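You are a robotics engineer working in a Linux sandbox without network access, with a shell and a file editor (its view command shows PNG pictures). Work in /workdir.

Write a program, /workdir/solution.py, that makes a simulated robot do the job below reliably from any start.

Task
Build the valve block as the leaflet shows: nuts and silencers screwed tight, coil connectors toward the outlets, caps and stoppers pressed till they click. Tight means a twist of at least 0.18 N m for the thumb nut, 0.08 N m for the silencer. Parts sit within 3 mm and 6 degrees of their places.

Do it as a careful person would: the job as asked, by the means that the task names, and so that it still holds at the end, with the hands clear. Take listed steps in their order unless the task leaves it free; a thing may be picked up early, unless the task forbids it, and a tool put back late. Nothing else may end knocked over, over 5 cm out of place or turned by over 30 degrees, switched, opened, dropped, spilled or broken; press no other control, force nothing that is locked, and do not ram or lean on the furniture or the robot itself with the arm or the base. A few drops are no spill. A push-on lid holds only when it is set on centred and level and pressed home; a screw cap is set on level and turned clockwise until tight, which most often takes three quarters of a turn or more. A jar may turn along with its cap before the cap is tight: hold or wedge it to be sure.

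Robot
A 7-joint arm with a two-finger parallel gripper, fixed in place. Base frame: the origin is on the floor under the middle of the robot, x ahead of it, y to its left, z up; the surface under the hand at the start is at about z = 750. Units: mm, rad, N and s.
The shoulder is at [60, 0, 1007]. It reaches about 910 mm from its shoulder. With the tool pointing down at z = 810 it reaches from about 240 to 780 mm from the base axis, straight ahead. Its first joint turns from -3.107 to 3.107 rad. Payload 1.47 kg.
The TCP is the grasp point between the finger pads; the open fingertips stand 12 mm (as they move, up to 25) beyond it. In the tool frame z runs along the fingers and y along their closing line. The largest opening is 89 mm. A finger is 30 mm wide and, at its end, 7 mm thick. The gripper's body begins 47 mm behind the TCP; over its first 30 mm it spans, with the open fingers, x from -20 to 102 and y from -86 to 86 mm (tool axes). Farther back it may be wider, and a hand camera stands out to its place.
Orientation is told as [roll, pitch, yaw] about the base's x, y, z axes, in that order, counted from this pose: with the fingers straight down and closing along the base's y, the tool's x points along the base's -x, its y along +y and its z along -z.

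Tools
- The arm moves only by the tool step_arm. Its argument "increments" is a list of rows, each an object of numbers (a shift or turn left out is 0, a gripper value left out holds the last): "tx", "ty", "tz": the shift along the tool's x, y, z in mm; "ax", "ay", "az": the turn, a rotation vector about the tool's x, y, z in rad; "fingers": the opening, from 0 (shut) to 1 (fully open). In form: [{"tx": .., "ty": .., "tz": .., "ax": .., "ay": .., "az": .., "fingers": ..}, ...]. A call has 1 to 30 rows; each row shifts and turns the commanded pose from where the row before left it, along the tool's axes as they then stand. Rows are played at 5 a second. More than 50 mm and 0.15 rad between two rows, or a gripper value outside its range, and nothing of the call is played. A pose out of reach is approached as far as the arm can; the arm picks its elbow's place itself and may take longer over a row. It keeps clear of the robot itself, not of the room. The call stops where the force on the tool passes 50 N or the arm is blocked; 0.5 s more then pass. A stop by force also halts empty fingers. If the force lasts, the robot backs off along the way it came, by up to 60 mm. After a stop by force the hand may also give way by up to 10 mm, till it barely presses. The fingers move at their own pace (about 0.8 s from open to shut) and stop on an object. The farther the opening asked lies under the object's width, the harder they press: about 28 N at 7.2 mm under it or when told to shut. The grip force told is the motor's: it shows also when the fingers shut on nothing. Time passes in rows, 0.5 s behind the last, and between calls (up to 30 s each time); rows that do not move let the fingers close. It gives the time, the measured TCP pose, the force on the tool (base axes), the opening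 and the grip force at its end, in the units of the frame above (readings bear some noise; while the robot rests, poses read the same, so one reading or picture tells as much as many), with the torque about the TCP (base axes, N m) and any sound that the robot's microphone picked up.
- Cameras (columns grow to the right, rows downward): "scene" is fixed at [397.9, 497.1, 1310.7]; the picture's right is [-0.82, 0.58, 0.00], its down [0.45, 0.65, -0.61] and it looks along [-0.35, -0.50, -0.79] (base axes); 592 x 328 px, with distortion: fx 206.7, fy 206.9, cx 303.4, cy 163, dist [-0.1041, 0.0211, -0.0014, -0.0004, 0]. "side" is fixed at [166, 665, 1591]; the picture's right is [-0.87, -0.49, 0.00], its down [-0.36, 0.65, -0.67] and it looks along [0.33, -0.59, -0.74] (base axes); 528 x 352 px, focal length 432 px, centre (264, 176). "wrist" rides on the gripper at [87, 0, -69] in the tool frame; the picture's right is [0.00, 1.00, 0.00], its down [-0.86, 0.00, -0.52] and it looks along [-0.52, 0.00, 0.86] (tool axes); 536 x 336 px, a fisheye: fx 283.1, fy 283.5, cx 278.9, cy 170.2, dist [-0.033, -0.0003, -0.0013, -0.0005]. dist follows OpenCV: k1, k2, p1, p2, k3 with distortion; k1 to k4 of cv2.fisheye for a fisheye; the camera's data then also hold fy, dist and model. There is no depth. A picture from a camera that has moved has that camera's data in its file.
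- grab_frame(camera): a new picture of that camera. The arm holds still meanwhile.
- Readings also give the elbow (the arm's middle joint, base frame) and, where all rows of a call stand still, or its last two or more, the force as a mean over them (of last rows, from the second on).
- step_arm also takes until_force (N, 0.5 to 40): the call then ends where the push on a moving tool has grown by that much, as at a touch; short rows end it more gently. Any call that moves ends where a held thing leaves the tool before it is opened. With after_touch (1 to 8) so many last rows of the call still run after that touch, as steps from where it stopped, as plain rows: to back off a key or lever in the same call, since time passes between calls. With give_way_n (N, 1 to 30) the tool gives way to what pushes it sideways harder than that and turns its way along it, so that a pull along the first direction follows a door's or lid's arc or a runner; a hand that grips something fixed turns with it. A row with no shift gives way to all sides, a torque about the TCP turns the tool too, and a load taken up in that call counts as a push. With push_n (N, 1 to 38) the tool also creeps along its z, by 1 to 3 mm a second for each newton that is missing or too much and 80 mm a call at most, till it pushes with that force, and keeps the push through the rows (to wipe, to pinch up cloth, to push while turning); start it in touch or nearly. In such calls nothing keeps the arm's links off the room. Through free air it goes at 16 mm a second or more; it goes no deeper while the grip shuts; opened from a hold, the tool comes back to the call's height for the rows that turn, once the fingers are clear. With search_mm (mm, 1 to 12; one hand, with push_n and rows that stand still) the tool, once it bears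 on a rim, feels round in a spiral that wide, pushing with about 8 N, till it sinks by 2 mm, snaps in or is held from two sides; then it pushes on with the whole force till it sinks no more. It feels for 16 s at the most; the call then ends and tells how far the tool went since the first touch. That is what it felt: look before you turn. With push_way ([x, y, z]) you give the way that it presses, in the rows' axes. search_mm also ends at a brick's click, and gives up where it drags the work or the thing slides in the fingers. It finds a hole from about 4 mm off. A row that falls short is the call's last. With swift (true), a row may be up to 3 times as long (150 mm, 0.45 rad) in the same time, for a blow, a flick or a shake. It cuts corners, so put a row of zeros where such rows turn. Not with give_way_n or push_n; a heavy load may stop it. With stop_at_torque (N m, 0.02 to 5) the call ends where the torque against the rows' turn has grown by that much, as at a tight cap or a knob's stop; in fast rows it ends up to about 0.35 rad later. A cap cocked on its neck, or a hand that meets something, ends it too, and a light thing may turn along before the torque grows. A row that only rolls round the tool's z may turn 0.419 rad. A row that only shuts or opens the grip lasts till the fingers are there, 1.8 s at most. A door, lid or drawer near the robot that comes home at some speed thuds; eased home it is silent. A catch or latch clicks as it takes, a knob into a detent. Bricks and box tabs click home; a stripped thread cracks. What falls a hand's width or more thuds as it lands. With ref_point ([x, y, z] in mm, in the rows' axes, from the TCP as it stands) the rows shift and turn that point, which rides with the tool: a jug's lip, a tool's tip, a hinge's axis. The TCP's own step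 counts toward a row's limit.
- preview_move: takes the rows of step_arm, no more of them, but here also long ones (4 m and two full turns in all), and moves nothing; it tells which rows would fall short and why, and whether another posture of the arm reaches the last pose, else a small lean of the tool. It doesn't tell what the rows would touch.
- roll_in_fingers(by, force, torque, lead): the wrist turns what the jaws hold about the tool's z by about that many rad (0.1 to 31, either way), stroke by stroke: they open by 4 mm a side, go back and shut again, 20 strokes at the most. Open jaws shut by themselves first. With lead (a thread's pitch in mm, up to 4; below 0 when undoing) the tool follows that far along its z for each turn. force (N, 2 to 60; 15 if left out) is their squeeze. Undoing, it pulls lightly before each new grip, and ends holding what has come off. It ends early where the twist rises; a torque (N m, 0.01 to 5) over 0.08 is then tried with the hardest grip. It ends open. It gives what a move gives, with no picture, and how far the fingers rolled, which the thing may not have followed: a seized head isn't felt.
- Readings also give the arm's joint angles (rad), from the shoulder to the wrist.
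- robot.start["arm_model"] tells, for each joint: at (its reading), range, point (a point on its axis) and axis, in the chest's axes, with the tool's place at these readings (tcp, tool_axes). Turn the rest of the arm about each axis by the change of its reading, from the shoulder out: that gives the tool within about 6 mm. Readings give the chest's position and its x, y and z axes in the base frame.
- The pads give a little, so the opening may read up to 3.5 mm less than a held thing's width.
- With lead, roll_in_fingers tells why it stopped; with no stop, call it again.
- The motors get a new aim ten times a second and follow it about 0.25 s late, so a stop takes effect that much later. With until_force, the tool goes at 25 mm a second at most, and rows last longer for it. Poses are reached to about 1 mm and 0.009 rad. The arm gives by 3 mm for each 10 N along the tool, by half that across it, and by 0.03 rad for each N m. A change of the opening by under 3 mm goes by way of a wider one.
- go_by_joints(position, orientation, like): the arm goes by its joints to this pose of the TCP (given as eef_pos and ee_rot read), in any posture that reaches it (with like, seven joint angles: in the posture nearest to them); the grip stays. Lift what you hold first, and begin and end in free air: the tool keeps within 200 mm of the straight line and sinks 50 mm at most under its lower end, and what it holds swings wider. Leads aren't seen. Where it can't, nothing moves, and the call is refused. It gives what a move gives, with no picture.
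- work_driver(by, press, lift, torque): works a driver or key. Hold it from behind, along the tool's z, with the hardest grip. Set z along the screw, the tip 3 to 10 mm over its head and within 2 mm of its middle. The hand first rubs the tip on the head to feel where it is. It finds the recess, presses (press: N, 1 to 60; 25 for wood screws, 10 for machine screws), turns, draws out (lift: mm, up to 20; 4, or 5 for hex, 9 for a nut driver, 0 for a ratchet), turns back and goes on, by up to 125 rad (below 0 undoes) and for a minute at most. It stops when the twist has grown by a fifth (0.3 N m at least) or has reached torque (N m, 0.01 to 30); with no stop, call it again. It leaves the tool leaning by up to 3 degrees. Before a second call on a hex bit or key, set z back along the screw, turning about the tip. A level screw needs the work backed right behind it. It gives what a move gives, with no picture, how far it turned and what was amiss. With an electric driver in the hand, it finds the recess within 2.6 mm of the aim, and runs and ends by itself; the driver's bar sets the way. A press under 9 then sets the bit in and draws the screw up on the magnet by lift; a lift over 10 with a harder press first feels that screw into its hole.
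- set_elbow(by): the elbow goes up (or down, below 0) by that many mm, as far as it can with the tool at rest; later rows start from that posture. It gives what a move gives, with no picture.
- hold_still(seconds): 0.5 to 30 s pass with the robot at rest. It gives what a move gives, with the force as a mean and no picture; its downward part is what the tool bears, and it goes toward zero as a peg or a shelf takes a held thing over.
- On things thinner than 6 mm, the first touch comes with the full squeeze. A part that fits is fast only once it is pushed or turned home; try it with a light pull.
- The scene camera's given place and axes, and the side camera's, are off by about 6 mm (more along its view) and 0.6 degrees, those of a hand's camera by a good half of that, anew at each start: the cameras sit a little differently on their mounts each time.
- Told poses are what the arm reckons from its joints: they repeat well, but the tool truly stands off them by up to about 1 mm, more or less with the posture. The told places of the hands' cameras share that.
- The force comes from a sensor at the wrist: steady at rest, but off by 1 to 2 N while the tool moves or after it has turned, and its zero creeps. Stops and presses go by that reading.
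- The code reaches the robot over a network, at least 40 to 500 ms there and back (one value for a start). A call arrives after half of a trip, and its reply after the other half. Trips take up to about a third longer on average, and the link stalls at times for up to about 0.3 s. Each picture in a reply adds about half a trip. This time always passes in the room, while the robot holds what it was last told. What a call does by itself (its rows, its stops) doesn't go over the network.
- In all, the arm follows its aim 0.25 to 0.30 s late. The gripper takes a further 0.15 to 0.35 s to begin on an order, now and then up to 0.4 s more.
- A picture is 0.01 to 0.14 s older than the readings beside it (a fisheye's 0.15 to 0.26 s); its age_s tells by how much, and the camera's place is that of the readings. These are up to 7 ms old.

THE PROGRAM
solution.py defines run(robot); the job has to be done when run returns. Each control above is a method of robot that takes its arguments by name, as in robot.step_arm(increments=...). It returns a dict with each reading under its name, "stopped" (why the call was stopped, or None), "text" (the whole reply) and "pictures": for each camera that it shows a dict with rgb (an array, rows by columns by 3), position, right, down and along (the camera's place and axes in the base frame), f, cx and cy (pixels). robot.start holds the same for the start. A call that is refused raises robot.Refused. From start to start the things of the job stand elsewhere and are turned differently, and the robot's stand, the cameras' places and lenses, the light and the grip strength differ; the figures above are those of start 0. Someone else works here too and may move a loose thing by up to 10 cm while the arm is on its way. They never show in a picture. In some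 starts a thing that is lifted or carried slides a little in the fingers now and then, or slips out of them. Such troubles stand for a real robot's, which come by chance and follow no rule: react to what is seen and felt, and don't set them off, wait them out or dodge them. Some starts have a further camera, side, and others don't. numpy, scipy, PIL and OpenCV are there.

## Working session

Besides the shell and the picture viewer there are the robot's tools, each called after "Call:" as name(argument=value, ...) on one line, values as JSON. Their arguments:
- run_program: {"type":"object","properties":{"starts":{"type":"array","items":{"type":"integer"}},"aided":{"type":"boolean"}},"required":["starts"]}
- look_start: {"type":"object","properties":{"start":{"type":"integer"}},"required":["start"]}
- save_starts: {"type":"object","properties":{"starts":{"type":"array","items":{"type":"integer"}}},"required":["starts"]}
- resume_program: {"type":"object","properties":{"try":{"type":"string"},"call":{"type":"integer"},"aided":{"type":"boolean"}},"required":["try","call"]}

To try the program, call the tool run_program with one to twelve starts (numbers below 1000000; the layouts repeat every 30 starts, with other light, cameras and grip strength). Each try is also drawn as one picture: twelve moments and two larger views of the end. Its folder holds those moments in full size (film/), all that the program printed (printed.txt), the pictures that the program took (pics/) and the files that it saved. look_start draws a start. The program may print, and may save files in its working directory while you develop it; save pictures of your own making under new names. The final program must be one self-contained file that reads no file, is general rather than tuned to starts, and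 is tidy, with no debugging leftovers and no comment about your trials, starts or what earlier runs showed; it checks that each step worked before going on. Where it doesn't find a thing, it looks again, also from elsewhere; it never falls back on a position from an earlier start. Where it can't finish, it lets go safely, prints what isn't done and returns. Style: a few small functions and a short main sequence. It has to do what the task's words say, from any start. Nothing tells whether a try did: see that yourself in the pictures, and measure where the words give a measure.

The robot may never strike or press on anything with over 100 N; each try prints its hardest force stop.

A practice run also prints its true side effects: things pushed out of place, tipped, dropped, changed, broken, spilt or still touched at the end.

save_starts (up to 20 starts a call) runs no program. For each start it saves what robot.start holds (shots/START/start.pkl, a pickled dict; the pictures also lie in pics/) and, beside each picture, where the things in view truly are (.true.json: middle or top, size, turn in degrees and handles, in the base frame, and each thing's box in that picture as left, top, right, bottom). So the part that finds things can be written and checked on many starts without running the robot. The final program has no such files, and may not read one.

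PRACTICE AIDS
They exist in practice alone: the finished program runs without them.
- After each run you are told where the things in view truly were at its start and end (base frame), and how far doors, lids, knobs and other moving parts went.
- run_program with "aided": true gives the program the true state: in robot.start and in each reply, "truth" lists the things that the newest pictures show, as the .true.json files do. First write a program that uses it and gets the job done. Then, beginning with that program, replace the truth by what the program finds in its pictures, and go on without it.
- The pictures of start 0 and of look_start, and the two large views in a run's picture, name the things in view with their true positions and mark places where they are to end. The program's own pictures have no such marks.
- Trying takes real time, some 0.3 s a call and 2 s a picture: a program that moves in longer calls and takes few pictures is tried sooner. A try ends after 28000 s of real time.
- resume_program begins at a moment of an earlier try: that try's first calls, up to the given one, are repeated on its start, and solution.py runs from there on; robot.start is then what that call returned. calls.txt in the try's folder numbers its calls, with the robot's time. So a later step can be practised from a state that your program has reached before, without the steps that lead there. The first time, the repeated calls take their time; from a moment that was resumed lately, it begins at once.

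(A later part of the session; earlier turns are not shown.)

```bash
cd /workdir && cat src/g_build.py src/z_run.py
```

```text
# ---------------------------------------------------------------- building

class Builder:
    """Takes parts from the table and fits them."""

    def __init__(self, robot):
        self.arm = Arm(robot)
        self.scene = Scene(self.arm)
        self.kind = self.grasp = None  # what the fingers hold, and how
        self.place, self.astray = None, False  # where the part in work was last, and whether it has left from there
        self.failed = []  # poses at which something went wrong

    def plan(self):
        """Surveys the table, from other viewpoints if need be, and returns the slots."""
        for shift in (0, 45):
            with suppress(Trouble):
                return self.scene.survey(shift)
        return self.scene.survey(-45)

    def bother(self, part):
        """Near parts are taken first, and those that gave trouble last."""
        return apart(part.pose, frame(self.place)) + 200 * sum(apart(part.pose, pose) < 60 for pose in self.failed)

    def find(self, kind):
        """A loose part of a kind, freshly seen."""
        scene = self.scene
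        if self.astray:
            scene.scan(self.place)
        if not any(part.kind is kind for part in scene.loose):
            scene.scan_table()
        part = min((part for part in scene.loose if part.kind is kind), key=self.bother, default=None)
        if part is None:
            raise Trouble(f"no {kind.name} was found")
        self.place, self.astray = part.pose[:3, 3], True
        distances = (260, 300) if kind is PLATE else (185, 215, 260)
        pictures = scene.look(self.place, 2 if part.stance == 0 else 4, but=part, distances=distances)
        part = scene.refit(part, pictures)
        scene.update(pictures, self.place, 60)
        return part

    def approach(self, part, tool, opening):
        """Brings the open fingers round a part and returns the way out."""
        arm, tips = self.arm, put(tool, hand_points(round(opening))[0])[:, 2].min()
        way = way_out(tool) * (put(part.pose, part.kind.points)[:, 2].max() + 14 - tips) / way_out(tool)[2]
        arm.travel(frame(way) @ tool, self.scene.solids(), opening=opening, then=[tool])
        self.scene.forget(part)
        self.check_stayed(part)
        if all(arm.feel(tool[:3, 3] - arm.aim[:3, 3], stride=4) and apart(arm.pose, tool) > 2.5 for _ in range(2)):
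            log('met at', arm.pose[:3, 3] - tool[:3, 3])  #DEV
            arm.shift(way)
            raise Trouble(f"the fingers met something on their way to a {part.kind.name}")
        return way

    def take(self, part, slot):
        """Grasps a part and lifts it, unless it is in its slot and bears a light pull."""
        arm, scene, kind = self.arm, self.scene, part.kind
        grasp = plan_grasp(part, slot.pose, Relief(scene.solids(part), part.pose[:3, 3], 330, 1), arm.aim, self.failed)
        if grasp.hold is None:
            self.failed.append(part.pose)
            dump(scene, f'stuck{len(self.failed)}')  #DEV
            raise Trouble(f"the hand cannot get to a {kind.name}")
        tool = grasp.pose @ grasp.hold
        log('grasp', kind.name, 'cost', grasp.cost, 'w', grasp.width, grasp.opening, 'direct', grasp.direct, 'lean', np.degrees(np.arccos(-np.clip(tool[2, 2], -1, 1))) * np.sign(tool[2, 0]), 'stretch', float(stretch(tool)), 'wind', float(winding(tool)))  #DEV
        self.failed.append(tool)
        way = self.approach(part, tool, grasp.opening)
        arm.grip(0)
        log('gripped', arm.opening, 'off', arm.pose[:3, 3] - tool[:3, 3])  #DEV
        off = np.linalg.solve(tool, arm.pose)[:3, 3] * [1, 0, 1]  # the pads draw the part into their middle
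        self.kind, self.grasp = kind, grasp._replace(hold=grasp.hold @ frame(off))
        self.check_held()
        self.failed.pop()
        caught = lodged(part.pose, slot) and arm.feel(UP * slot.entry, 6, 2)
        if lodged(part.pose, slot): log('pulled', caught, arm.pose[:3, 3] - tool[:3, 3])  #DEV
        arm.follow([tool if caught else frame(way) @ arm.aim], 12)
        self.check_held()
        if caught and not grasp.direct:
            self.let_go()
            raise Trouble(f"a {kind.name} is stuck")

    def check_stayed(self, part):
        picture = self.arm.picture()
        if part.kind is PLATE:
            pose, met = fit_edges([picture], PLATE.solids, part.pose, LEVEL, (5, 3, 2))
            log('stayed', met, pose[:3, 3] - part.pose[:3, 3], yaw_of(pose) - yaw_of(part.pose))  #DEV
            stayed = met > 0.4 and np.linalg.norm((pose - part.pose)[:2, 3]) < 4
        else:
            score, most = Finder([picture], part.pose[:3, 3], self.scene.solids(), 50).rate(part.kind, part.pose)
            log('stayed', score, most, truly(part.pose[:3, 3]))  #DEV
            stayed = score > 0.15 * part.quality * most - 30
        if not stayed:
            raise Trouble(f"a {part.kind.name} was moved")

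    def check_held(self):
        arm, kind = self.arm, self.kind
        if not (kind.width - 4.5 < arm.opening < self.grasp.width + 3 and arm.reading["grip_force"] > 8):
            self.place, self.astray = arm.pose[:3, 3] * [1, 1, 0] + UP * (TABLE + 15), True
            arm.grip(self.grasp.opening)
            self.kind = self.grasp = None
            raise Trouble(f"the fingers do not hold the {kind.name}")

    def carry(self, tool, then):
        load = put(np.linalg.inv(self.grasp.hold), self.kind.points[::4])
        self.failed.append(tool)
        try:
            self.arm.travel(tool, self.scene.solids(), load, then=[then])
        finally:
            self.check_held()
        self.failed.pop()
        note_hold(self)  #DEV

    def held_pose(self):
        return self.arm.pose @ np.linalg.inv(self.grasp.hold)

    def caught(self, slot):
        """Whether the held part has stayed in its slot."""
        return apart(self.held_pose(), slot.pose) < slot.entry + 6

    def let_go(self):
        arm, top = self.arm, put(self.held_pose(), self.kind.points)[:, 2].max()
        arm.grip(self.grasp.width + 9)
        self.kind = self.grasp = None
        arm.shift(UP * (top + 20 - put(arm.pose, hand_points(round(arm.opening))[0])[:, 2].min()), 15)

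    def set_down(self, slot):
        """Rests the held part on the mat."""
        arm, kind = self.arm, self.kind
        tool, pose = plan_rest(kind, self.grasp, slot.pose, self.scene.solids(), arm.aim, self.failed)
        log('rest', pose[:3, 3], 'lean', np.degrees(np.arccos(-np.clip(tool[2, 2], -1, 1))) * np.sign(tool[2, 0]), 'drop', float(hanging(self.grasp.rest @ self.grasp.hold, self.grasp.width)), 'stretch', float(stretch(tool)), 'wind', float(winding(tool)))  #DEV
        self.carry(raised(tool, 35), tool)
        arm.feel(UP * -37, 2.5, 2)
        log('set down', arm.pose[:3, 3] - tool[:3, 3])  #DEV
        self.let_go()
        self.scene.loose.append(Part(kind, pose, nearest_stance(kind, pose)[0]))
        self.place, self.astray = pose[:3, 3], False

    def fetch(self, slot, there):
        """Gets a part into the fingers upright, resting it on the mat between grasps as often as that takes."""
        if there and lodged(there.pose, slot):
            self.take(there, slot)
            if self.caught(slot):
                return
        for _ in range(6):
            if self.grasp:
                self.set_down(slot)
            self.take(self.find(slot.kind), slot)
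            if self.grasp.direct:
                return
        raise Trouble(f"no {slot.kind.name} could be brought upright")

    def insert(self, slot):
        """Brings the held part over its slot and lets it in, feeling for the hole if it meets the rim."""
        arm, hover = self.arm, slot.entry + 30
        arm.clicked = False
        tools = slot.pose @ slot.kind.symmetries @ self.grasp.hold
        tool = tools[np.argmin(strain(tools) + 3 * abs(winding(tools)) + 0.2 * effort(arm.aim, tools)
                               + sum(50 * likeness(raised(tools, hover), other) for other in self.failed))]
        self.carry(raised(tool, hover), tool)
        for width in (4, 4, 6):
            arm.follow([raised(tool, hover - 9), raised(tool, -4)], 2.5, until_force=3.5)
            log('first touch', (self.held_pose() - slot.pose)[:3, 3])  #DEV
            if (arm.pose - tool)[2, 3] > slot.inside:
                arm.leave_to("step_arm", increments=[{"tz": 0.0}] * 5, push_n=8, search_mm=width)
                log('searched', (self.held_pose() - slot.pose)[:3, 3], (arm.reading['stopped'] or '')[:60])  #DEV
            self.check_held()
            if (arm.pose - tool)[2, 3] < slot.inside + 1:
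                return
            arm.follow([raised(tool, hover)] * 2, 12)
            self.check_held()
        raise Trouble(f"the {slot.kind.name} did not go in")

    def reseat(self, slot):
        """Turns a held part that is caught in its slot the right way, and pushes it down."""
        held, self.arm.clicked = self.held_pose(), True  # a catch that bears a pull has taken
        axes = min(slot.pose @ slot.kind.symmetries, key=lambda pose: angle_between(pose, held))[:3, :3]
        self.arm.follow([frame(held[:3, 3], axes) @ self.grasp.hold] * 2)
        self.arm.feel(UP * -(slot.inside + 3))

    def screw(self, slot):
        """Turns the held part in and tells whether it got tight: it has to bear the torque twice."""
        arm, (lead, torque), borne = self.arm, SCREWS[self.kind], 0
        height = (self.held_pose() - slot.pose)[2, 3]
        for _ in range(6):
            why = arm.leave_to("roll_in_fingers", by=25, lead=lead, torque=torque)
            log('rolled', self.arm.reading.get('fingers rolled'), why[-30:], self.arm.reading.get('heard'), (self.held_pose() - slot.pose)[2, 3])  #DEV
            borne += "torque" in why
            if borne == 2 or (why and "torque" not in why):
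                break
            height = max(height - arm.reading.get("fingers rolled", 0) * lead / (2 * np.pi), 1.5)
            crept = (self.held_pose() - slot.pose)[2, 3] - height  # the fingers work their way along the part
            if abs(crept) > 1:
                arm.feel(UP * -crept)
        return borne == 2

    def press(self, slot):
        """Presses on a part's top with shut fingers and tells whether it has clicked."""
        arm, top = self.arm, slot.pose[2, 3] + slot.kind.points[:, 2].max()
        log('clicked before press', arm.clicked)  #DEV
        arm.grip(0)
        arm.feel(UP * (top + fingertip(0) - 12 - arm.pose[2, 3]), 30, 3)
        log('pressed', arm.pose[2, 3] - fingertip(0) - top, arm.reading['ft_force'], arm.clicked)  #DEV
        arm.shift(UP * 30)
        return arm.clicked

    def fasten(self, slot):
        """Lets go of an inserted part, screwed tight or pressed home if it is of such a kind; tells if it is fast."""
        self.place, self.astray = slot.pose[:3, 3], True
        tight = slot.kind not in SCREWS or self.screw(slot)
        self.let_go()
        return self.press(slot) if slot.kind in SNAPS else tight

    def fit(self, slot, fast=False):
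        """Works on a slot till its part is seen to sit fast in it, beginning anew when a step goes wrong."""
        self.place, self.astray, self.failed = slot.pose[:3, 3], fast, []
        tried, reason = fast, f"a {slot.kind.name} does not sit fast in its place"
        for _ in range(12):
            try:
                there = self.scene.inspect(slot) if tried and not self.grasp else None
                if sits(there, slot) and (fast or slot.kind not in (*SCREWS, *SNAPS)):
                    dump(self.scene, 'now')  #DEV
                    return self.scene.accept(there, slot)
                if tried and not self.grasp: log('TROUBLE redo', fast, bool(there))  #DEV
                fast = False
                self.fetch(slot, there)
                tried = True
                (self.reseat if self.caught(slot) else self.insert)(slot)
                fast = self.fasten(slot)
            except Trouble as trouble:
                log('TROUBLE', trouble)  #DEV
                reason = trouble
        raise Trouble(reason)

    def review(self, done):
        """Looks over the parts that show on the block, and fits anew those that are out of place."""
        scene, pictures = self.scene, []
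        for y in (-90, 0, 90):
            pictures = scene.look(put(scene.block, [[0, y, 15]])[0], 2, pictures, distances=(215, 260))
        for slot in done:
            if slot.kind not in (CARTRIDGE, PLATE) and not sits(scene.shown_at(slot, pictures), slot):
                log('TROUBLE review')  #DEV
                self.fit(slot, fast=True)

    def withdraw(self):
        """Rests whatever is still held and takes the hand clear of the work."""
        arm = self.arm
        with suppress(Trouble):
            if self.grasp:
                self.set_down(Slot(self.kind, self.scene.block, 0, 0))
        with suppress(Trouble):
            if self.grasp:
                arm.feel(UP * (TABLE - arm.pose[2, 3]), stride=5)
                self.let_go()
            arm.follow([drawn_in(raised(arm.aim, max(980 - arm.aim[2, 3], 0)), 635)])


def run(robot):
    builder, plan, done = Builder(robot), [], []
    try:
        plan = builder.plan()
        for slot in plan:
            builder.fit(slot)
            done.append(slot)
            if len(done) in (len(plan) - len(BORES), len(plan)):  # before the caps cover the coils, and at the end
                builder.review(done)
        print("The valve block is built.")
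    except Trouble as trouble:
        left = ", ".join(slot.kind.name for slot in plan[len(done):]) if plan else "everything"
        print(f"Not done, because {trouble}. Left to fit: {left or 'a part that came out of place'}.")
    finally:
        builder.withdraw()
    log('cpu', time.process_time())  #DEV
```

```bash
cd /workdir && cat src/a_shapes.py src/c_parts.py
```

```text
"""Builds the valve block as its leaflet shows, seeing through the wrist camera.

Lengths are mm, angles rad, forces N. A pose is a 4x4 matrix in the base frame.
"""
from collections import namedtuple
from contextlib import suppress
from functools import cache
from itertools import product

import cv2
import numpy as np
from scipy.optimize import least_squares
from scipy.spatial.transform import Rotation

cv2.setNumThreads(1)
RNG = np.random.default_rng(0)
TABLE = 750.0
UP = np.array([0.0, 0.0, 1.0])


class Trouble(Exception):
    """A step did not work out."""


# ---------------------------------------------------------------- geometry

def turn(vector):
    return Rotation.from_rotvec(vector).as_matrix()


def frame(place=(0, 0, 0), axes=np.eye(3)):
    """A pose, or a stack of poses."""
    place = np.asarray(place, float)
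    pose = np.zeros(np.broadcast_shapes(place.shape[:-1], axes.shape[:-2]) + (4, 4))
    pose[..., :3, :3], pose[..., :3, 3], pose[..., 3, 3] = axes, place, 1
    return pose


def level(x, y, z, yaw=0.0):
    return frame([x, y, z], turn([0, 0, yaw]))


def raised(pose, height):
    return frame(np.multiply.outer(height, UP)) @ pose


def put(pose, points):
    return np.asarray(points) @ pose[..., :3, :3].swapaxes(-1, -2) + pose[..., None, :3, 3]


def unit(vectors):
    return vectors / (np.linalg.norm(vectors, axis=-1, keepdims=True) + 1e-12)


def apart(a, b):
    return np.linalg.norm(a[..., :3, 3] - b[..., :3, 3], axis=-1)


def angle_between(a, b):
    return Rotation.from_matrix(b[:3, :3] @ a[:3, :3].T).magnitude()


def between(a, b, share):
    """The pose that share of the way from a to b."""
    spin = Rotation.from_matrix(b[:3, :3] @ a[:3, :3].T).as_rotvec()
    return frame(a[:3, 3] + share * (b - a)[:3, 3], turn(share * spin) @ a[:3, :3])


def yaw_of(pose):
    return np.arctan2(pose[1, 0], pose[0, 0])


def wrap(angle):
    return (angle + np.pi) % (2 * np.pi) - np.pi


def swing(a, b):
    """The shortest turn, as a rotation vector, that takes direction a to b."""
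    axis = np.cross(a, b)
    return unit(axis + [1e-9, 0, 0]) * np.arctan2(np.linalg.norm(axis), np.dot(a, b))


def grid(*axes):
    return np.stack(np.meshgrid(*axes, indexing="ij"), -1).astype(float)


def spread(half, step):
    """The middles of cells of about that size between -half and half."""
    count = max(1, round(2 * half / step))
    return (np.arange(count) + 0.5) * 2 * half / count - half


# ---------------------------------------------------------------- solids

MAT, GREY, RED, BLUE, BLACK, YELLOW, GREEN, TAN, BRASS, STEEL, HOLE, WHITE, ANY = range(13)
Solid = namedtuple("Solid", "round pose half paint")


def box(x, y, z, paint=ANY):
    """A box from three ranges; a single number is a size about zero."""
    low, high = np.array([(-r / 2, r / 2) if np.isscalar(r) else r for r in (x, y, z)], float).T
    return Solid(False, frame((low + high) / 2), abs(high - low) / 2, paint)


def rod(width, z, paint=ANY, at=(0, 0)):
    return Solid(True, frame([*at, np.mean(z)]), np.array([width, width, z[1] - z[0]]) / 2, paint)


def hole(width, z, at=(0, 0), paint=HOLE):
    return rod(width, (z - 0.15, z + 0.15), paint, at)


def slab(x, y, height, top=GREY, flanks=STEEL):
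    """A block whose top is the plane z = 0."""
    return [box(x, y, (-height, -0.3), flanks), box(x, y, (-0.3, 0), top)]


def moved(solids, pose):
    return [s._replace(pose=pose @ s.pose) for s in solids]


def cast(solids, origins, rays):
    """How far each ray goes till it meets a solid, and that solid's paint."""
    origins, rays = (np.asarray(a, np.float32) for a in np.broadcast_arrays(origins, rays))
    shape, origins, rays = rays.shape[:-1], origins.reshape(-1, 3), rays.reshape(-1, 3)
    depth, paint = np.full(len(rays), 1e4, np.float32), np.full(len(rays), ANY)
    along, square = (origins * rays).sum(1), (origins * origins).sum(1)
    for s in solids:
        middle, axes, half = (np.float32(a) for a in (s.pose[:3, 3], s.pose[:3, :3], s.half))
        miss = square - 2 * (origins @ middle) + middle @ middle - (rays @ middle - along) ** 2
        near = np.flatnonzero(miss < half @ half + 4)
        o, d = axes.T @ (origins[near] - middle).T, axes.T @ rays[near].T + np.float32(1e-7)
        reach = half[:, None] / abs(d)
        enter, leave = -o / d - reach, -o / d + reach
        if s.round:
            a = d[0] ** 2 + d[1] ** 2
            b = (o[0] * d[0] + o[1] * d[1]) / a
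            chord = half[0] ** 2 / a - ((o[0] * d[1] - o[1] * d[0]) / a) ** 2
            chord = np.sign(chord) * np.sqrt(abs(chord))
            enter[:2], leave[:2] = -b - chord, -b + chord
        enter, leave = enter.max(0), leave.min(0)
        hit = (enter < leave) & (leave > 0) & (enter < depth[near])
        depth[near[hit]], paint[near[hit]] = enter[hit], s.paint
    return depth.reshape(shape), paint.reshape(shape)


def ring(radius, step):
    angle = spread(np.pi, min(step / radius, 0.6))
    return np.stack([np.cos(angle), np.sin(angle), 0 * angle], 1)


def skin(s, step):
    """Points on a solid's surface, and their normals scaled by the area each stands for."""
    if s.round:
        radius, half = s.half[0], s.half[2]
        out, heights = ring(radius, step), spread(half, step)
        faces = [(out * radius + UP * z, out * 4 * np.pi * radius * half / len(heights)) for z in heights]
        bands = radius / 2 + spread(radius / 2, step)
        faces += [(ring(r, step) * r + UP * half * side, UP * side * 2 * np.pi * r * radius / len(bands))
                  for r in bands for side in (-1, 1)]
    else:
        faces = [(grid(*[[side * h] if i == axis else spread(h, step) for i, h in enumerate(s.half)]).reshape(-1, 3),
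                  np.eye(3)[axis] * side * 4 * s.half.prod() / s.half[axis]) for axis in range(3) for side in (-1, 1)]
    normals = np.concatenate([np.broadcast_to(n / len(p), p.shape) for p, n in faces])
    return put(s.pose, np.concatenate([p for p, _ in faces])), normals @ s.pose[:3, :3].T


def outline(s, step):
    """Points on a solid's edges (a rod's flanks as seen from x), and the stretch of edge at each."""
    if s.round:
        radius, half = s.half[0], s.half[2]
        out = ring(radius, step)
        lines = [(out * radius + UP * z, np.cross(UP, out) * 2 * np.pi * radius)
                 for z in ((-half, half) if half > 0.5 else (0,))]
        lines += [(grid([0], [y], spread(half, step)).reshape(-1, 3), UP * 2 * half)
                  for y in (-radius, radius) if half > 0.5]
    else:
        lines = [(grid(*[spread(h, step) if i == axis else (-h, h) for i, h in enumerate(s.half)]).reshape(-1, 3),
                  np.eye(3)[axis] * 8 * s.half[axis]) for axis in range(3)]
    tangents = np.concatenate([np.broadcast_to(t / len(p), p.shape) for p, t in lines])
    return put(s.pose, np.concatenate([p for p, _ in lines])), tangents @ s.pose[:3, :3].T


def gathered(sampler, solids, step):
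    return [np.concatenate(column) for column in zip(*[sampler(s, step) for s in solids])]


# ---------------------------------------------------------------- the things of the job
# A fixture's frame lies in its top face, x away from the robot.

BORES = [(21, y) for y in (-81, -27, 27, 81)]
STUDS = [(21, y) for y in (-124, 124)]
EXHAUSTS = [(-27, y) for y in (-108, 108)]
TEST_PORTS = [(-27, y) for y in (-27, 27)]

BLOCK = (slab(90.4, 284.5, 32) + [box(42, 330, (-32, -26), STEEL)]
         + [hole(w, 0, at, STEEL) for w, places in ((15.4, BORES), (9.6, EXHAUSTS), (7.8, TEST_PORTS)) for at in places]
         + [rod(w, (0.5, top), STEEL, at) for at in STUDS for w, top in ((14, 4), (8, 21))]
         + [box((-57, -45), (y - 8, y + 8), (-24, -8)) for _, y in BORES])
RACK = slab(181, 210.5, 24) + [hole(w, 0, (x, y), STEEL) for y in (-78, -26, 26, 78) for x, w in ((58, 16), (0, 10))]
TRAY = slab(200.5, 210, 16)
REST = [box(58, 204, (-22, -18), STEEL)] + [box(54, (y - 6, y + 6), (-22, -6), STEEL) for y in (-100, 100)]
LEAFLET = moved(slab(303, 421, 120, ANY, ANY), frame([151.5, 0, 0]))
GROUND = [box((280, 1000), 2000, (TABLE - 10, TABLE), MAT)]

QUARTERS = Rotation.create_group("O").as_matrix()
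FLIP = np.diag([1.0, -1.0, -1.0])


class Kind:
    """A sort of part, upright; the fingers grip its first solid.

    stances: the ways it rests on a table, as (tilt vector, height of its origin, regrasps till upright).
    tips: the height of the fingertips on it when it is fitted.
    jaws: turns that take the y axis to a line along which the fingers may close.
    alike: how many turns about its z leave it the same.
    topples: further stances to let it go in, from which it sinks into one of the others.
    """

    def __init__(self, name, paint, solids, stances, tips, jaws=(np.eye(3),), alike=48, topples=()):
        self.name, self.paint, self.solids, self.stances, self.tips = name, paint, solids, stances, tips
        self.round, self.width, self.jaws, self.topples = solids[0].round, 2 * solids[0].half[0], jaws, topples
        self.symmetries = frame(axes=turn(np.outer(np.arange(alike) * 2 * np.pi / alike, UP)))
        self.points = gathered(skin, solids, 3)[0]
        self.size = np.linalg.norm(self.points, axis=1).max()


Part = namedtuple("Part", "kind pose stance score quality", defaults=(0, 0, 1))


def round_stances(half, lying_tilt, lying_height):
    return [((0, 0, 0), half, 0), ((0, lying_tilt, 0), lying_height, 1), ((0, np.pi, 0), half, 2)]


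def coil(name, paint):
    solids = [box(30, 30, 30, paint), box((-21, -15), 22, 20, WHITE), hole(13, 15), hole(13, -15)]
    solids += [box((-27, -21), (y - 0.6, y + 0.6), 6, BRASS) for y in (-6, 0, 6)]
    stances = [((0, 0, 0), 15, 0), ((0, np.pi / 2, 0), 15, 1), ((np.pi / 2, 0, 0), 15, 2), ((-np.pi / 2, 0, 0), 15, 2)]
    jaws = [np.eye(3), turn([np.pi / 2, 0, 0])]
    jaws += [flat @ turn([0, 0, angle]) for flat in jaws for angle in (-0.8, -0.45, 0.45, 0.8)]
    jaws += list(turn([[0.8, 0, 0], UP * np.pi / 2]))
    return Kind(name, paint, solids, stances, 0, jaws + list(FLIP @ jaws), 1)


CARTRIDGE = Kind("cartridge", BRASS, [rod(12, (-12, 34), STEEL), rod(24, (-16, -12), BRASS),
                                      rod(14, (-34, -16), BRASS)], round_stances(34, 1.70, 10.4), 9)
NUT = Kind("thumb nut", BLACK, [rod(27.4, (-3, 8), BLACK), rod(16, (-8, -3), BLACK), hole(8, 8), hole(8, -8)],
           round_stances(8, np.pi / 2, 13.7), -3.5)
SILENCER = Kind("silencer", TAN, [rod(18, (-5, 18.5), TAN), rod(19.4, (-12.5, -5), BRASS),
                                  rod(9.5, (-18.5, -12.5), BRASS)], round_stances(18.5, 1.59, 9.2), 0)
STOPPER = Kind("stopper", GREEN, [rod(16, (-5, 17), GREEN), rod(8, (-17, -5), GREEN)],
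               round_stances(17, np.pi / 2, 8), 0)
CAP = Kind("cap", YELLOW, [rod(21, (-7, 7), YELLOW), hole(12, -7)], round_stances(7, 1.53, 10.4), -4.5,
           topples=[((0, 1.83, 0), 12, 1)])
BLUE_COIL, BLACK_COIL = coil("blue coil", BLUE), coil("black coil", BLACK)
KINDS = [CARTRIDGE, NUT, SILENCER, STOPPER, BLUE_COIL, BLACK_COIL, CAP]
PLATE = Kind("plate", RED, slab(34, 280, 6, RED, RED) + [hole(13, 0, (0, y), ANY) for _, y in BORES]
             + [hole(8.6, 0, (0, y), ANY) for _, y in STUDS], [((0, 0, 0), 6, 0)], -7, [turn(UP * np.pi / 2)], 2)
SCREWS = {NUT: (1.25, 0.24), SILENCER: (0.91, 0.12)}  # lead in mm, torque in N m
SNAPS = (STOPPER, CAP)


def hand_solids(opening):
    """The gripper, its camera and the wrist in the tool frame, the two fingertips first."""
    tip, y = fingertip(opening), opening / 2
    links = [((-18, 0), 7), ((-38, -18), 11), ((-55, -38), 20), ((-72, -55), 35)]
    return ([box(30, (side * y, side * (y + thick)), np.add(z, tip)) for z, thick in links for side in (-1, 1)]
            + [box(40, 2 * min(86, y + 55), (-80, -47)), box(80, 130, (-160, -80)), box((-62, 0), 70, (-130, -85)),
               box((20, 107), 34, (-100, -66)), rod(100, (-300, -160))])


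def fingertip(opening):
    """How far the fingertips stand beyond the TCP."""
    return np.interp(opening, [0, 13, 27, 40, 53, 70, 89], [24.7, 25, 24.8, 23.8, 22, 18.5, 12])


# ---------------------------------------------------------------- finding the parts

class Relief:
    """The height of the solids' tops over a patch of the table."""

    def __init__(self, solids, middle, reach, cell):
        self.cell, self.corner = cell, np.asarray(middle)[:2] - reach
        count = np.broadcast_to(np.ceil(2 * np.asarray(reach) / cell).astype(int) + 1, 2)
        self.heights = np.full(count, TABLE, np.float32)
        for s in solids:
            box_reach = (abs(s.pose[:3, :3]) @ s.half)[:2]
            low, high = (np.clip((s.pose[:2, 3] + k * box_reach - self.corner) / cell + 1 + k, 0, count).astype(int)
                         for k in (-1, 1))
            if s.paint != MAT and (high > low).all():
                cells = grid(range(low[0], high[0]), range(low[1], high[1]), [0])[:, :, 0] * cell
                window = self.heights[low[0]:high[0], low[1]:high[1]]
                np.maximum(window, 1200 - cast([s], cells + [*self.corner, 1200], -UP)[0], out=window)
        self.widened = {}

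    def under(self, points, margin=0):
        """The greatest height within the margin of each point; the least, if the margin is below 0."""
        if margin not in self.widened:
            size = 2 * round(abs(margin) / self.cell) + 1
            disc = cv2.getStructuringElement(cv2.MORPH_ELLIPSE, (size, size))
            self.widened[margin] = (cv2.dilate if margin > 0 else cv2.erode)(self.heights, disc)
        row, column = (np.clip((points[..., i] - self.corner[i]) / self.cell + 0.5, 0, self.heights.shape[i] - 1)
                       .astype(np.int32) for i in (0, 1))
        return self.widened[margin][row, column]


Model = namedtuple("Model", "points normals paints tangents ways shown")


@cache
def model(kind, step):
    """Surface points then edge points of a part, and which of them show from each way of looking."""
    faces, normals = gathered(skin, kind.solids, step)
    paints = np.concatenate([np.full(len(skin(s, step)[0]), s.paint) for s in kind.solids])
    edges, tangents = gathered(outline, kind.solids, step)
    rise = spread(np.pi / 2, 0.06) if kind.round else np.arcsin(spread(1, 0.005))
    about = np.arange(len(rise)) * (0 if kind.round else 2.39996)
    ways = np.stack([np.cos(rise) * np.cos(about), np.cos(rise) * np.sin(about), np.sin(rise)], 1)
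    starts = np.concatenate([faces + 0.05 * unit(normals), edges * (1 + 0.3 / np.abs(edges).max(1, keepdims=True))])
    shown = cast(kind.solids, starts + 0.05 * ways[:, None], ways[:, None])[0] > 1000
    shown[:, :len(faces)] |= ((ways @ unit(normals).T < 0.15) & shown[:, :len(faces)].any(0)) & (not kind.round)
    keep = shown.any(0)
    face = keep[:len(faces)]
    return Model(np.float32(np.concatenate([faces, edges])[keep].T), np.float32(normals[face].T), paints[face],
                 np.float32(tangents[keep[len(faces):]].T), ways.T, np.float32(shown[:, keep]))


class Glimpse:
    """A square cut from a picture around a place, to judge poses of a part there."""

    def __init__(self, picture, place, reach, solids):
        camera = picture.camera
        way = place - camera[:3, 3]
        camera = frame(camera[:3, 3], turn(swing(camera[:3, 2], unit(way))) @ camera[:3, :3])
        self.inverse, self.focal = np.linalg.inv(camera), float(np.clip(1.3 * np.linalg.norm(way), 250, 330))
        self.scale = self.focal / np.linalg.norm(way)
        self.half = int(reach * self.scale)
        span = np.arange(-self.half, self.half + 1) / self.focal
        rays = grid(span, span, [1])[:, :, 0].swapaxes(0, 1)
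        colours, depth, known = picture.look(put(camera, rays), solids)
        self.depth = np.float32(depth / np.linalg.norm(rays, axis=-1))
        self.evidence, self.edges, self.maps = evidence(blur(colours, 0.6), known), self.edge_map(colours), {}
        self.brightness = tones(colours)[..., 2]

    @staticmethod
    def edge_map(colours):
        """Edge strength, near 1 on any clear edge, times the cosine and sine of twice its direction."""
        dx, dy = (cv2.Sobel(blur(colours, 0.7), -1, k, 1 - k) / 8 for k in (1, 0))
        double = np.stack([(dx * dx - dy * dy).sum(-1), (2 * dx * dy).sum(-1)], -1)
        strength = np.linalg.norm(double, axis=-1)
        return double / (cv2.dilate(strength, np.ones((3, 3))) + 25)[..., None]

    def hollowness(self, pose):
        """Above 0 if the lower end of a cap in that pose shows a dark middle, below 0 if it shows none."""
        local = self.inverse @ pose
        q = put(local, ring(1, 1) * [[[3]], [[8]]] - 7 * UP)
        x, y = (q[..., i] * self.focal / q[..., 2] + self.half for i in (0, 1))
        middle, rim = pick(self.brightness, x, y)
        shown = max(unit(local[:3, 3]) @ local[:3, 2] - 0.2, 0) * np.mean(pick(self.depth, x, y) > q[..., 2] - 3)
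        return shown * (np.percentile(rim, 70) - np.percentile(middle, 30) - 0.2)

    def judge(self, kind, step, poses):
        """For each pose: the evidence for it, and the most that it could have had."""
        m = model(kind, step)
        if (kind, step) not in self.maps:
            sigma, paints = 0.25 * step * self.scale, np.unique(m.paints)
            self.maps[kind, step] = (np.vstack([blur(self.evidence(p), sigma) for p in paints]),
                                     np.float32(np.searchsorted(paints, m.paints) * len(self.depth)),
                                     blur(self.edges, sigma))
        atlas, offsets, edges = self.maps[kind, step]
        local = np.float32(self.inverse @ poses)
        axes, place = local[:, :3, :3], local[:, :3, 3:]
        if kind.round:
            side = unit(np.cross(place[..., 0], axes[..., 2]))
            axes = np.stack([np.cross(side, axes[..., 2]), side, axes[..., 2]], -1)
        eye, count = -unit((axes * place).sum(1)), len(offsets)
        q = axes @ m.points + place
        x, y = (q[:, i] * (self.focal / q[:, 2]) + self.half for i in (0, 1))
        shown = m.shown[(eye @ m.ways).argmax(1)] * np.clip(pick(self.depth, x, y) - q[:, 2] + 3, 0, 1)
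        area = np.maximum(eye @ m.normals, 0) * shown[:, :count]
        tx, ty = (axes[:, i] @ m.tangents for i in (0, 1))
        length = np.sqrt(tx * tx + ty * ty) + np.float32(1e-6)
        edge = pick(edges, x[:, count:], y[:, count:])
        edge = (edge[..., 0] * (ty * ty - tx * tx) - edge[..., 1] * 2 * tx * ty) / length
        score = (area * pick(atlas, x[:, :count], y[:, :count] + offsets)).sum(1)
        score += EDGE_WORTH * (shown[:, count:] * (edge - 0.1 * length)).sum(1)
        return np.stack([score, area.sum(1) + 0.4 * EDGE_WORTH * (shown[:, count:] * length).sum(1)])


EDGE_WORTH = 5.0
COARSE, FINE = 5.0, 2.5


def nudged(poses, steps, size):
    """Poses shifted by steps[..., :3] and turned about their middles by steps[..., 3:] / size."""
    turns = turn(steps[..., 3:].reshape(-1, 3) / size).reshape(steps.shape[:-1] + (3, 3))
    return frame(poses[..., :3, 3] + steps[..., :3], turns @ poses[..., :3, :3])


def climb(judge, poses, size, strides, free=np.ones(6), tries=24):
    """Improves each pose by random search with shrinking strides; the best comes first."""
    for stride in strides:
        steps = RNG.normal(size=(len(poses), tries // 2, 6)) * stride * free
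        steps = np.concatenate([steps, -steps], 1)
        scores = judge(nudged(poses[:, None], steps, size).reshape(-1, 4, 4)).reshape(-1, tries)
        best = np.take_along_axis(steps, np.argsort(-scores)[:, :tries // 4, None], 1)
        poses = nudged(poses, np.average(best, 1, np.arange(tries // 4, 0, -1)), size)
    scores = judge(poses)
    return poses[np.argsort(-scores)], scores.max()


def distinct(kind, poses, scores, count):
    """The best poses that differ from each other."""
    marks, chosen = put(poses, [[0, 0, 15], [0, 0, -15]] if kind.round else [[-15, 0, 0], [15, 0, 0]]), []
    marks = marks.reshape(-1, 6)
    if not kind.round:
        marks = np.c_[marks, 10 * abs(poses[:, :3, 2])]
    while len(chosen) < count and scores.max() > -np.inf:
        chosen.append(scores.argmax())
        scores = np.where(np.linalg.norm(marks - marks[chosen[-1]], axis=1) < 9, -np.inf, scores)
    return poses[chosen]


class Finder:
    """Fits parts to the pictures that show a place."""

    def __init__(self, pictures, place, solids, reach=62, solid_ground=True):
        useful = [p for p in pictures if p.covers(p.project(place), 8)]
        useful.sort(key=lambda p: np.linalg.norm(p.camera[:3, 3] - place) + 400 * hidden(p, place, solids))
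        self.place, self.glimpses = place, [Glimpse(p, place, reach, solids) for p in useful[:5]]
        self.ground = Relief(solids if solid_ground else [], place, 80, 1.5)

    def judge(self, kind, step):
        def scores(poses):
            points = put(poses, model(kind, COARSE).points.T[::4])
            sunk = np.clip(self.ground.under(points, -3) - points[..., 2] - 1.5, 0, 3).mean(1)
            seen = sum(g.judge(kind, step, poses)[0] for g in self.glimpses) / max(len(self.glimpses), 1)
            return seen - 30 * kind.size * sunk
        return scores

    def rate(self, kind, pose):
        """The evidence for a pose, and the most that it could have had."""
        return sum((g.judge(kind, FINE, pose[None])[:, 0] for g in self.glimpses), np.zeros(2))

    def quality(self, kind, pose):
        score, most = self.rate(kind, pose)
        return score / (most + 200)

    def nut_likeness(self, pose):
        """The evidence for a nut when each picture may shift it by itself; this tells which side is up."""
        return sum(climb(lambda poses: g.judge(NUT, FINE, poses)[0], pose[None], NUT.size, np.geomspace(1.5, 0.2, 8),
                         np.array([1, 1, 0, 0, 0, 0]), 16)[1] for g in self.glimpses)

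    def guess(self, kind, count=1600):
        """The likeliest rough poses, out of random ones at rest and askew, and the best one's score."""
        middles = [s.pose[:3, 3] for s in kind.solids if s.paint in (kind.paint, BRASS) and s.round == kind.round]
        stances = RNG.choice(3, count, p=(0.4, 0.4, 0.2))
        axes = turn(np.outer(RNG.uniform(-np.pi, np.pi, count), UP)) @ turn([kind.stances[i][0] for i in stances])
        axes[count // 2:] = Rotation.random(count - count // 2, RNG).as_matrix()
        places = self.place - (axes @ RNG.choice(middles, count)[..., None])[..., 0] + RNG.normal(size=(count, 3)) * 4
        resting = self.ground.under(self.place) + np.array([kind.stances[i][1] for i in stances])
        places[:count // 2, 2] = resting[:count // 2]
        poses, judge = frame(places, axes), self.judge(kind, COARSE)
        return climb(judge, distinct(kind, poses, judge(poses), 8), 0.7 * kind.size, (4, 3, 2.5, 2, 1.5, 1), tries=16)

    def settle(self, kind, poses):
        """The part, from rough poses; it is taken to rest flat unless the pictures say otherwise."""
        size, coarse, fine = 0.7 * kind.size, self.judge(kind, COARSE), self.judge(kind, FINE)
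        poses = np.concatenate([poses, poses[0] @ frame(axes=QUARTERS)])
        poses, _ = climb(fine, distinct(kind, poses, coarse(poses), 3), size, (1.5, 1.2, 1, 0.8), tries=16)
        poses, askew = climb(fine, poses[:1], size, np.geomspace(1, 0.25, 7))
        if kind is CAP:
            poses = max(poses, poses @ frame(axes=FLIP), key=lambda p: sum(g.hollowness(p[0]) for g in self.glimpses))
        stance, flat = nearest_stance(kind, poses[0])
        floor = self.ground.under(flat[:3, 3])
        resting = abs(floor + kind.stances[stance][1] - flat[2, 3]) < (7 if kind is NUT else 4)
        flat[2, 3] = floor + kind.stances[stance][1] if resting else flat[2, 3]
        if kind is NUT and stance != 1:
            stance, flat = nearest_stance(kind, max(flat, flat @ frame(axes=FLIP), key=self.nut_likeness))
        flat, score = climb(fine, flat[None], size, np.geomspace(1, 0.2, 6), np.array([1, 1, not resting, 0, 0, 1]), 16)
        points = put(poses[0], kind.points)
        propped = not resting or (self.ground.under(points, 3) > np.maximum(points[:, 2] - 1.5, floor + 1)).any()
        if score < askew - (0.06 if propped else 0.25) * abs(askew):
            flat, stance, score = poses, None, askew
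        return Part(kind, flat[0], stance, score, self.quality(kind, flat[0]))

    def seated(self, kind, pose):
        """The upright pose at or a little above the given one that suits the pictures best, and its quality."""
        poses, _ = climb(self.judge(kind, FINE), raised(pose, np.array([0.0, 4, 8])), 0.7 * kind.size,
                         np.geomspace(1.5, 0.2, 8), np.array([1, 1, 1, 0, 0, 1]), 16)
        return poses[0], self.quality(kind, poses[0])


def hidden(picture, place, solids):
    """The share of a small ball around the place that the picture cannot show."""
    points = (place + 9 * np.r_[np.eye(3), -np.eye(3)[:2]])[None]
    return 1 - picture.sees(points, picture.look(points, solids)[1], 5).mean()


def nearest_stance(kind, pose):
    """The way of resting on a table that is nearest to a pose, and the pose turned into it."""
    up, options = pose[2, :3], []
    for index, (tilt, _, _) in enumerate(kind.stances):
        rest_up = turn(tilt)[2]
        if kind.round:
            options.append((index, np.r_[unit(up[:2]) * np.hypot(*rest_up[:2]), rest_up[2]]))
        else:
            options += [(index, rest_up), (index, rest_up @ FLIP)]
    index, rest_up = max(options, key=lambda option: option[1] @ up)
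    axes = pose[:3, :3] @ turn(swing(rest_up, up))
    return index, frame(pose[:3, 3], axes if kind.round or axes[2, 2] > -0.5 else axes @ FLIP)


def top_toward(part, way):
    """A coil's ends look alike: its top is taken to be the upper end or, if it lies, the one that faces that way."""
    flipped = not part.kind.round and part.pose[:3, 2] @ (UP + 0.4 * unit(way)) < 0
    return part._replace(pose=part.pose @ frame(axes=FLIP)) if flipped else part


def seeds(pictures, solids, middle, reach):
    """Paints and places where the pictures agree on some part that is not yet known, likeliest first."""
    relief = Relief(solids, middle, np.add(reach, 10), CELL)
    cells = grid(*[c + spread(r, CELL) for c, r in zip(middle[:2], np.broadcast_to(reach, 2))], [0])[:, :, 0]
    floor = np.minimum(relief.under(cells), TABLE + 45)
    paints, found = sorted({kind.paint for kind in KINDS}), []
    for lift in (10, 22):
        points, votes, voters = cells + (floor + lift)[..., None] * UP, dict.fromkeys(paints, 0), 0.7
        for picture in pictures:
            colours, depth, known = picture.look(points, solids)
            sees, tell = picture.sees(points, depth) & (known != ANY), evidence(colours, known)
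            voters = voters + sees
            votes = {paint: votes[paint] + sees * tell(paint) for paint in paints}
        for paint in paints:
            share = blur(np.float32(votes[paint] / voters), 1.5 if paint in (BLUE, BLACK) else 0.7)
            peaks = (share > 0.12) & (share == cv2.dilate(share, np.ones((7, 7))))
            found += [(vote, paint, place) for vote, place in zip(share[peaks], points[peaks])]
    return [seed[1:] for seed in sorted(found, key=lambda seed: -seed[0])]


RIVALS = [(CARTRIDGE, SILENCER, CAP), (NUT, BLACK_COIL), (STOPPER,), (BLUE_COIL,)]


def solids_of(parts):
    return [s for part in parts for s in moved(part.kind.solids, part.pose)]


def discover(pictures, solids, middle, reach):
    """The parts in an area that are not among the known solids."""
    parts, tried = [], []
    for paint, place in seeds(pictures, solids, middle, reach):
        kinds = next(group for group in RIVALS if paint in [kind.paint for kind in group])
        if any(np.linalg.norm(put(p.pose, p.kind.points) - place, axis=1).min() < 9 for p in parts if p.kind in kinds):
            continue
        if any(group is kinds and np.linalg.norm(place - other) < 11 for group, other in tried):
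            continue
        tried.append((kinds, place))
        finder = Finder(pictures, place, solids + solids_of(parts))
        guesses = [(kind, *finder.guess(kind)) for kind in kinds]
        best = max(score for _, _, score in guesses)
        fits = [finder.settle(kind, poses) for kind, poses, score in guesses if score > max(0.75 * best, 25)]
        part = max(fits, key=lambda p: p.score, default=None)
        log('seed', paint, place, [(k.name, int(s)) for k, _, s in guesses], [(p.kind.name, int(p.score), round(p.quality, 2)) for p in fits])  #DEV
        if part and part.quality > 0.22:
            parts.append(part)
    return parts
```

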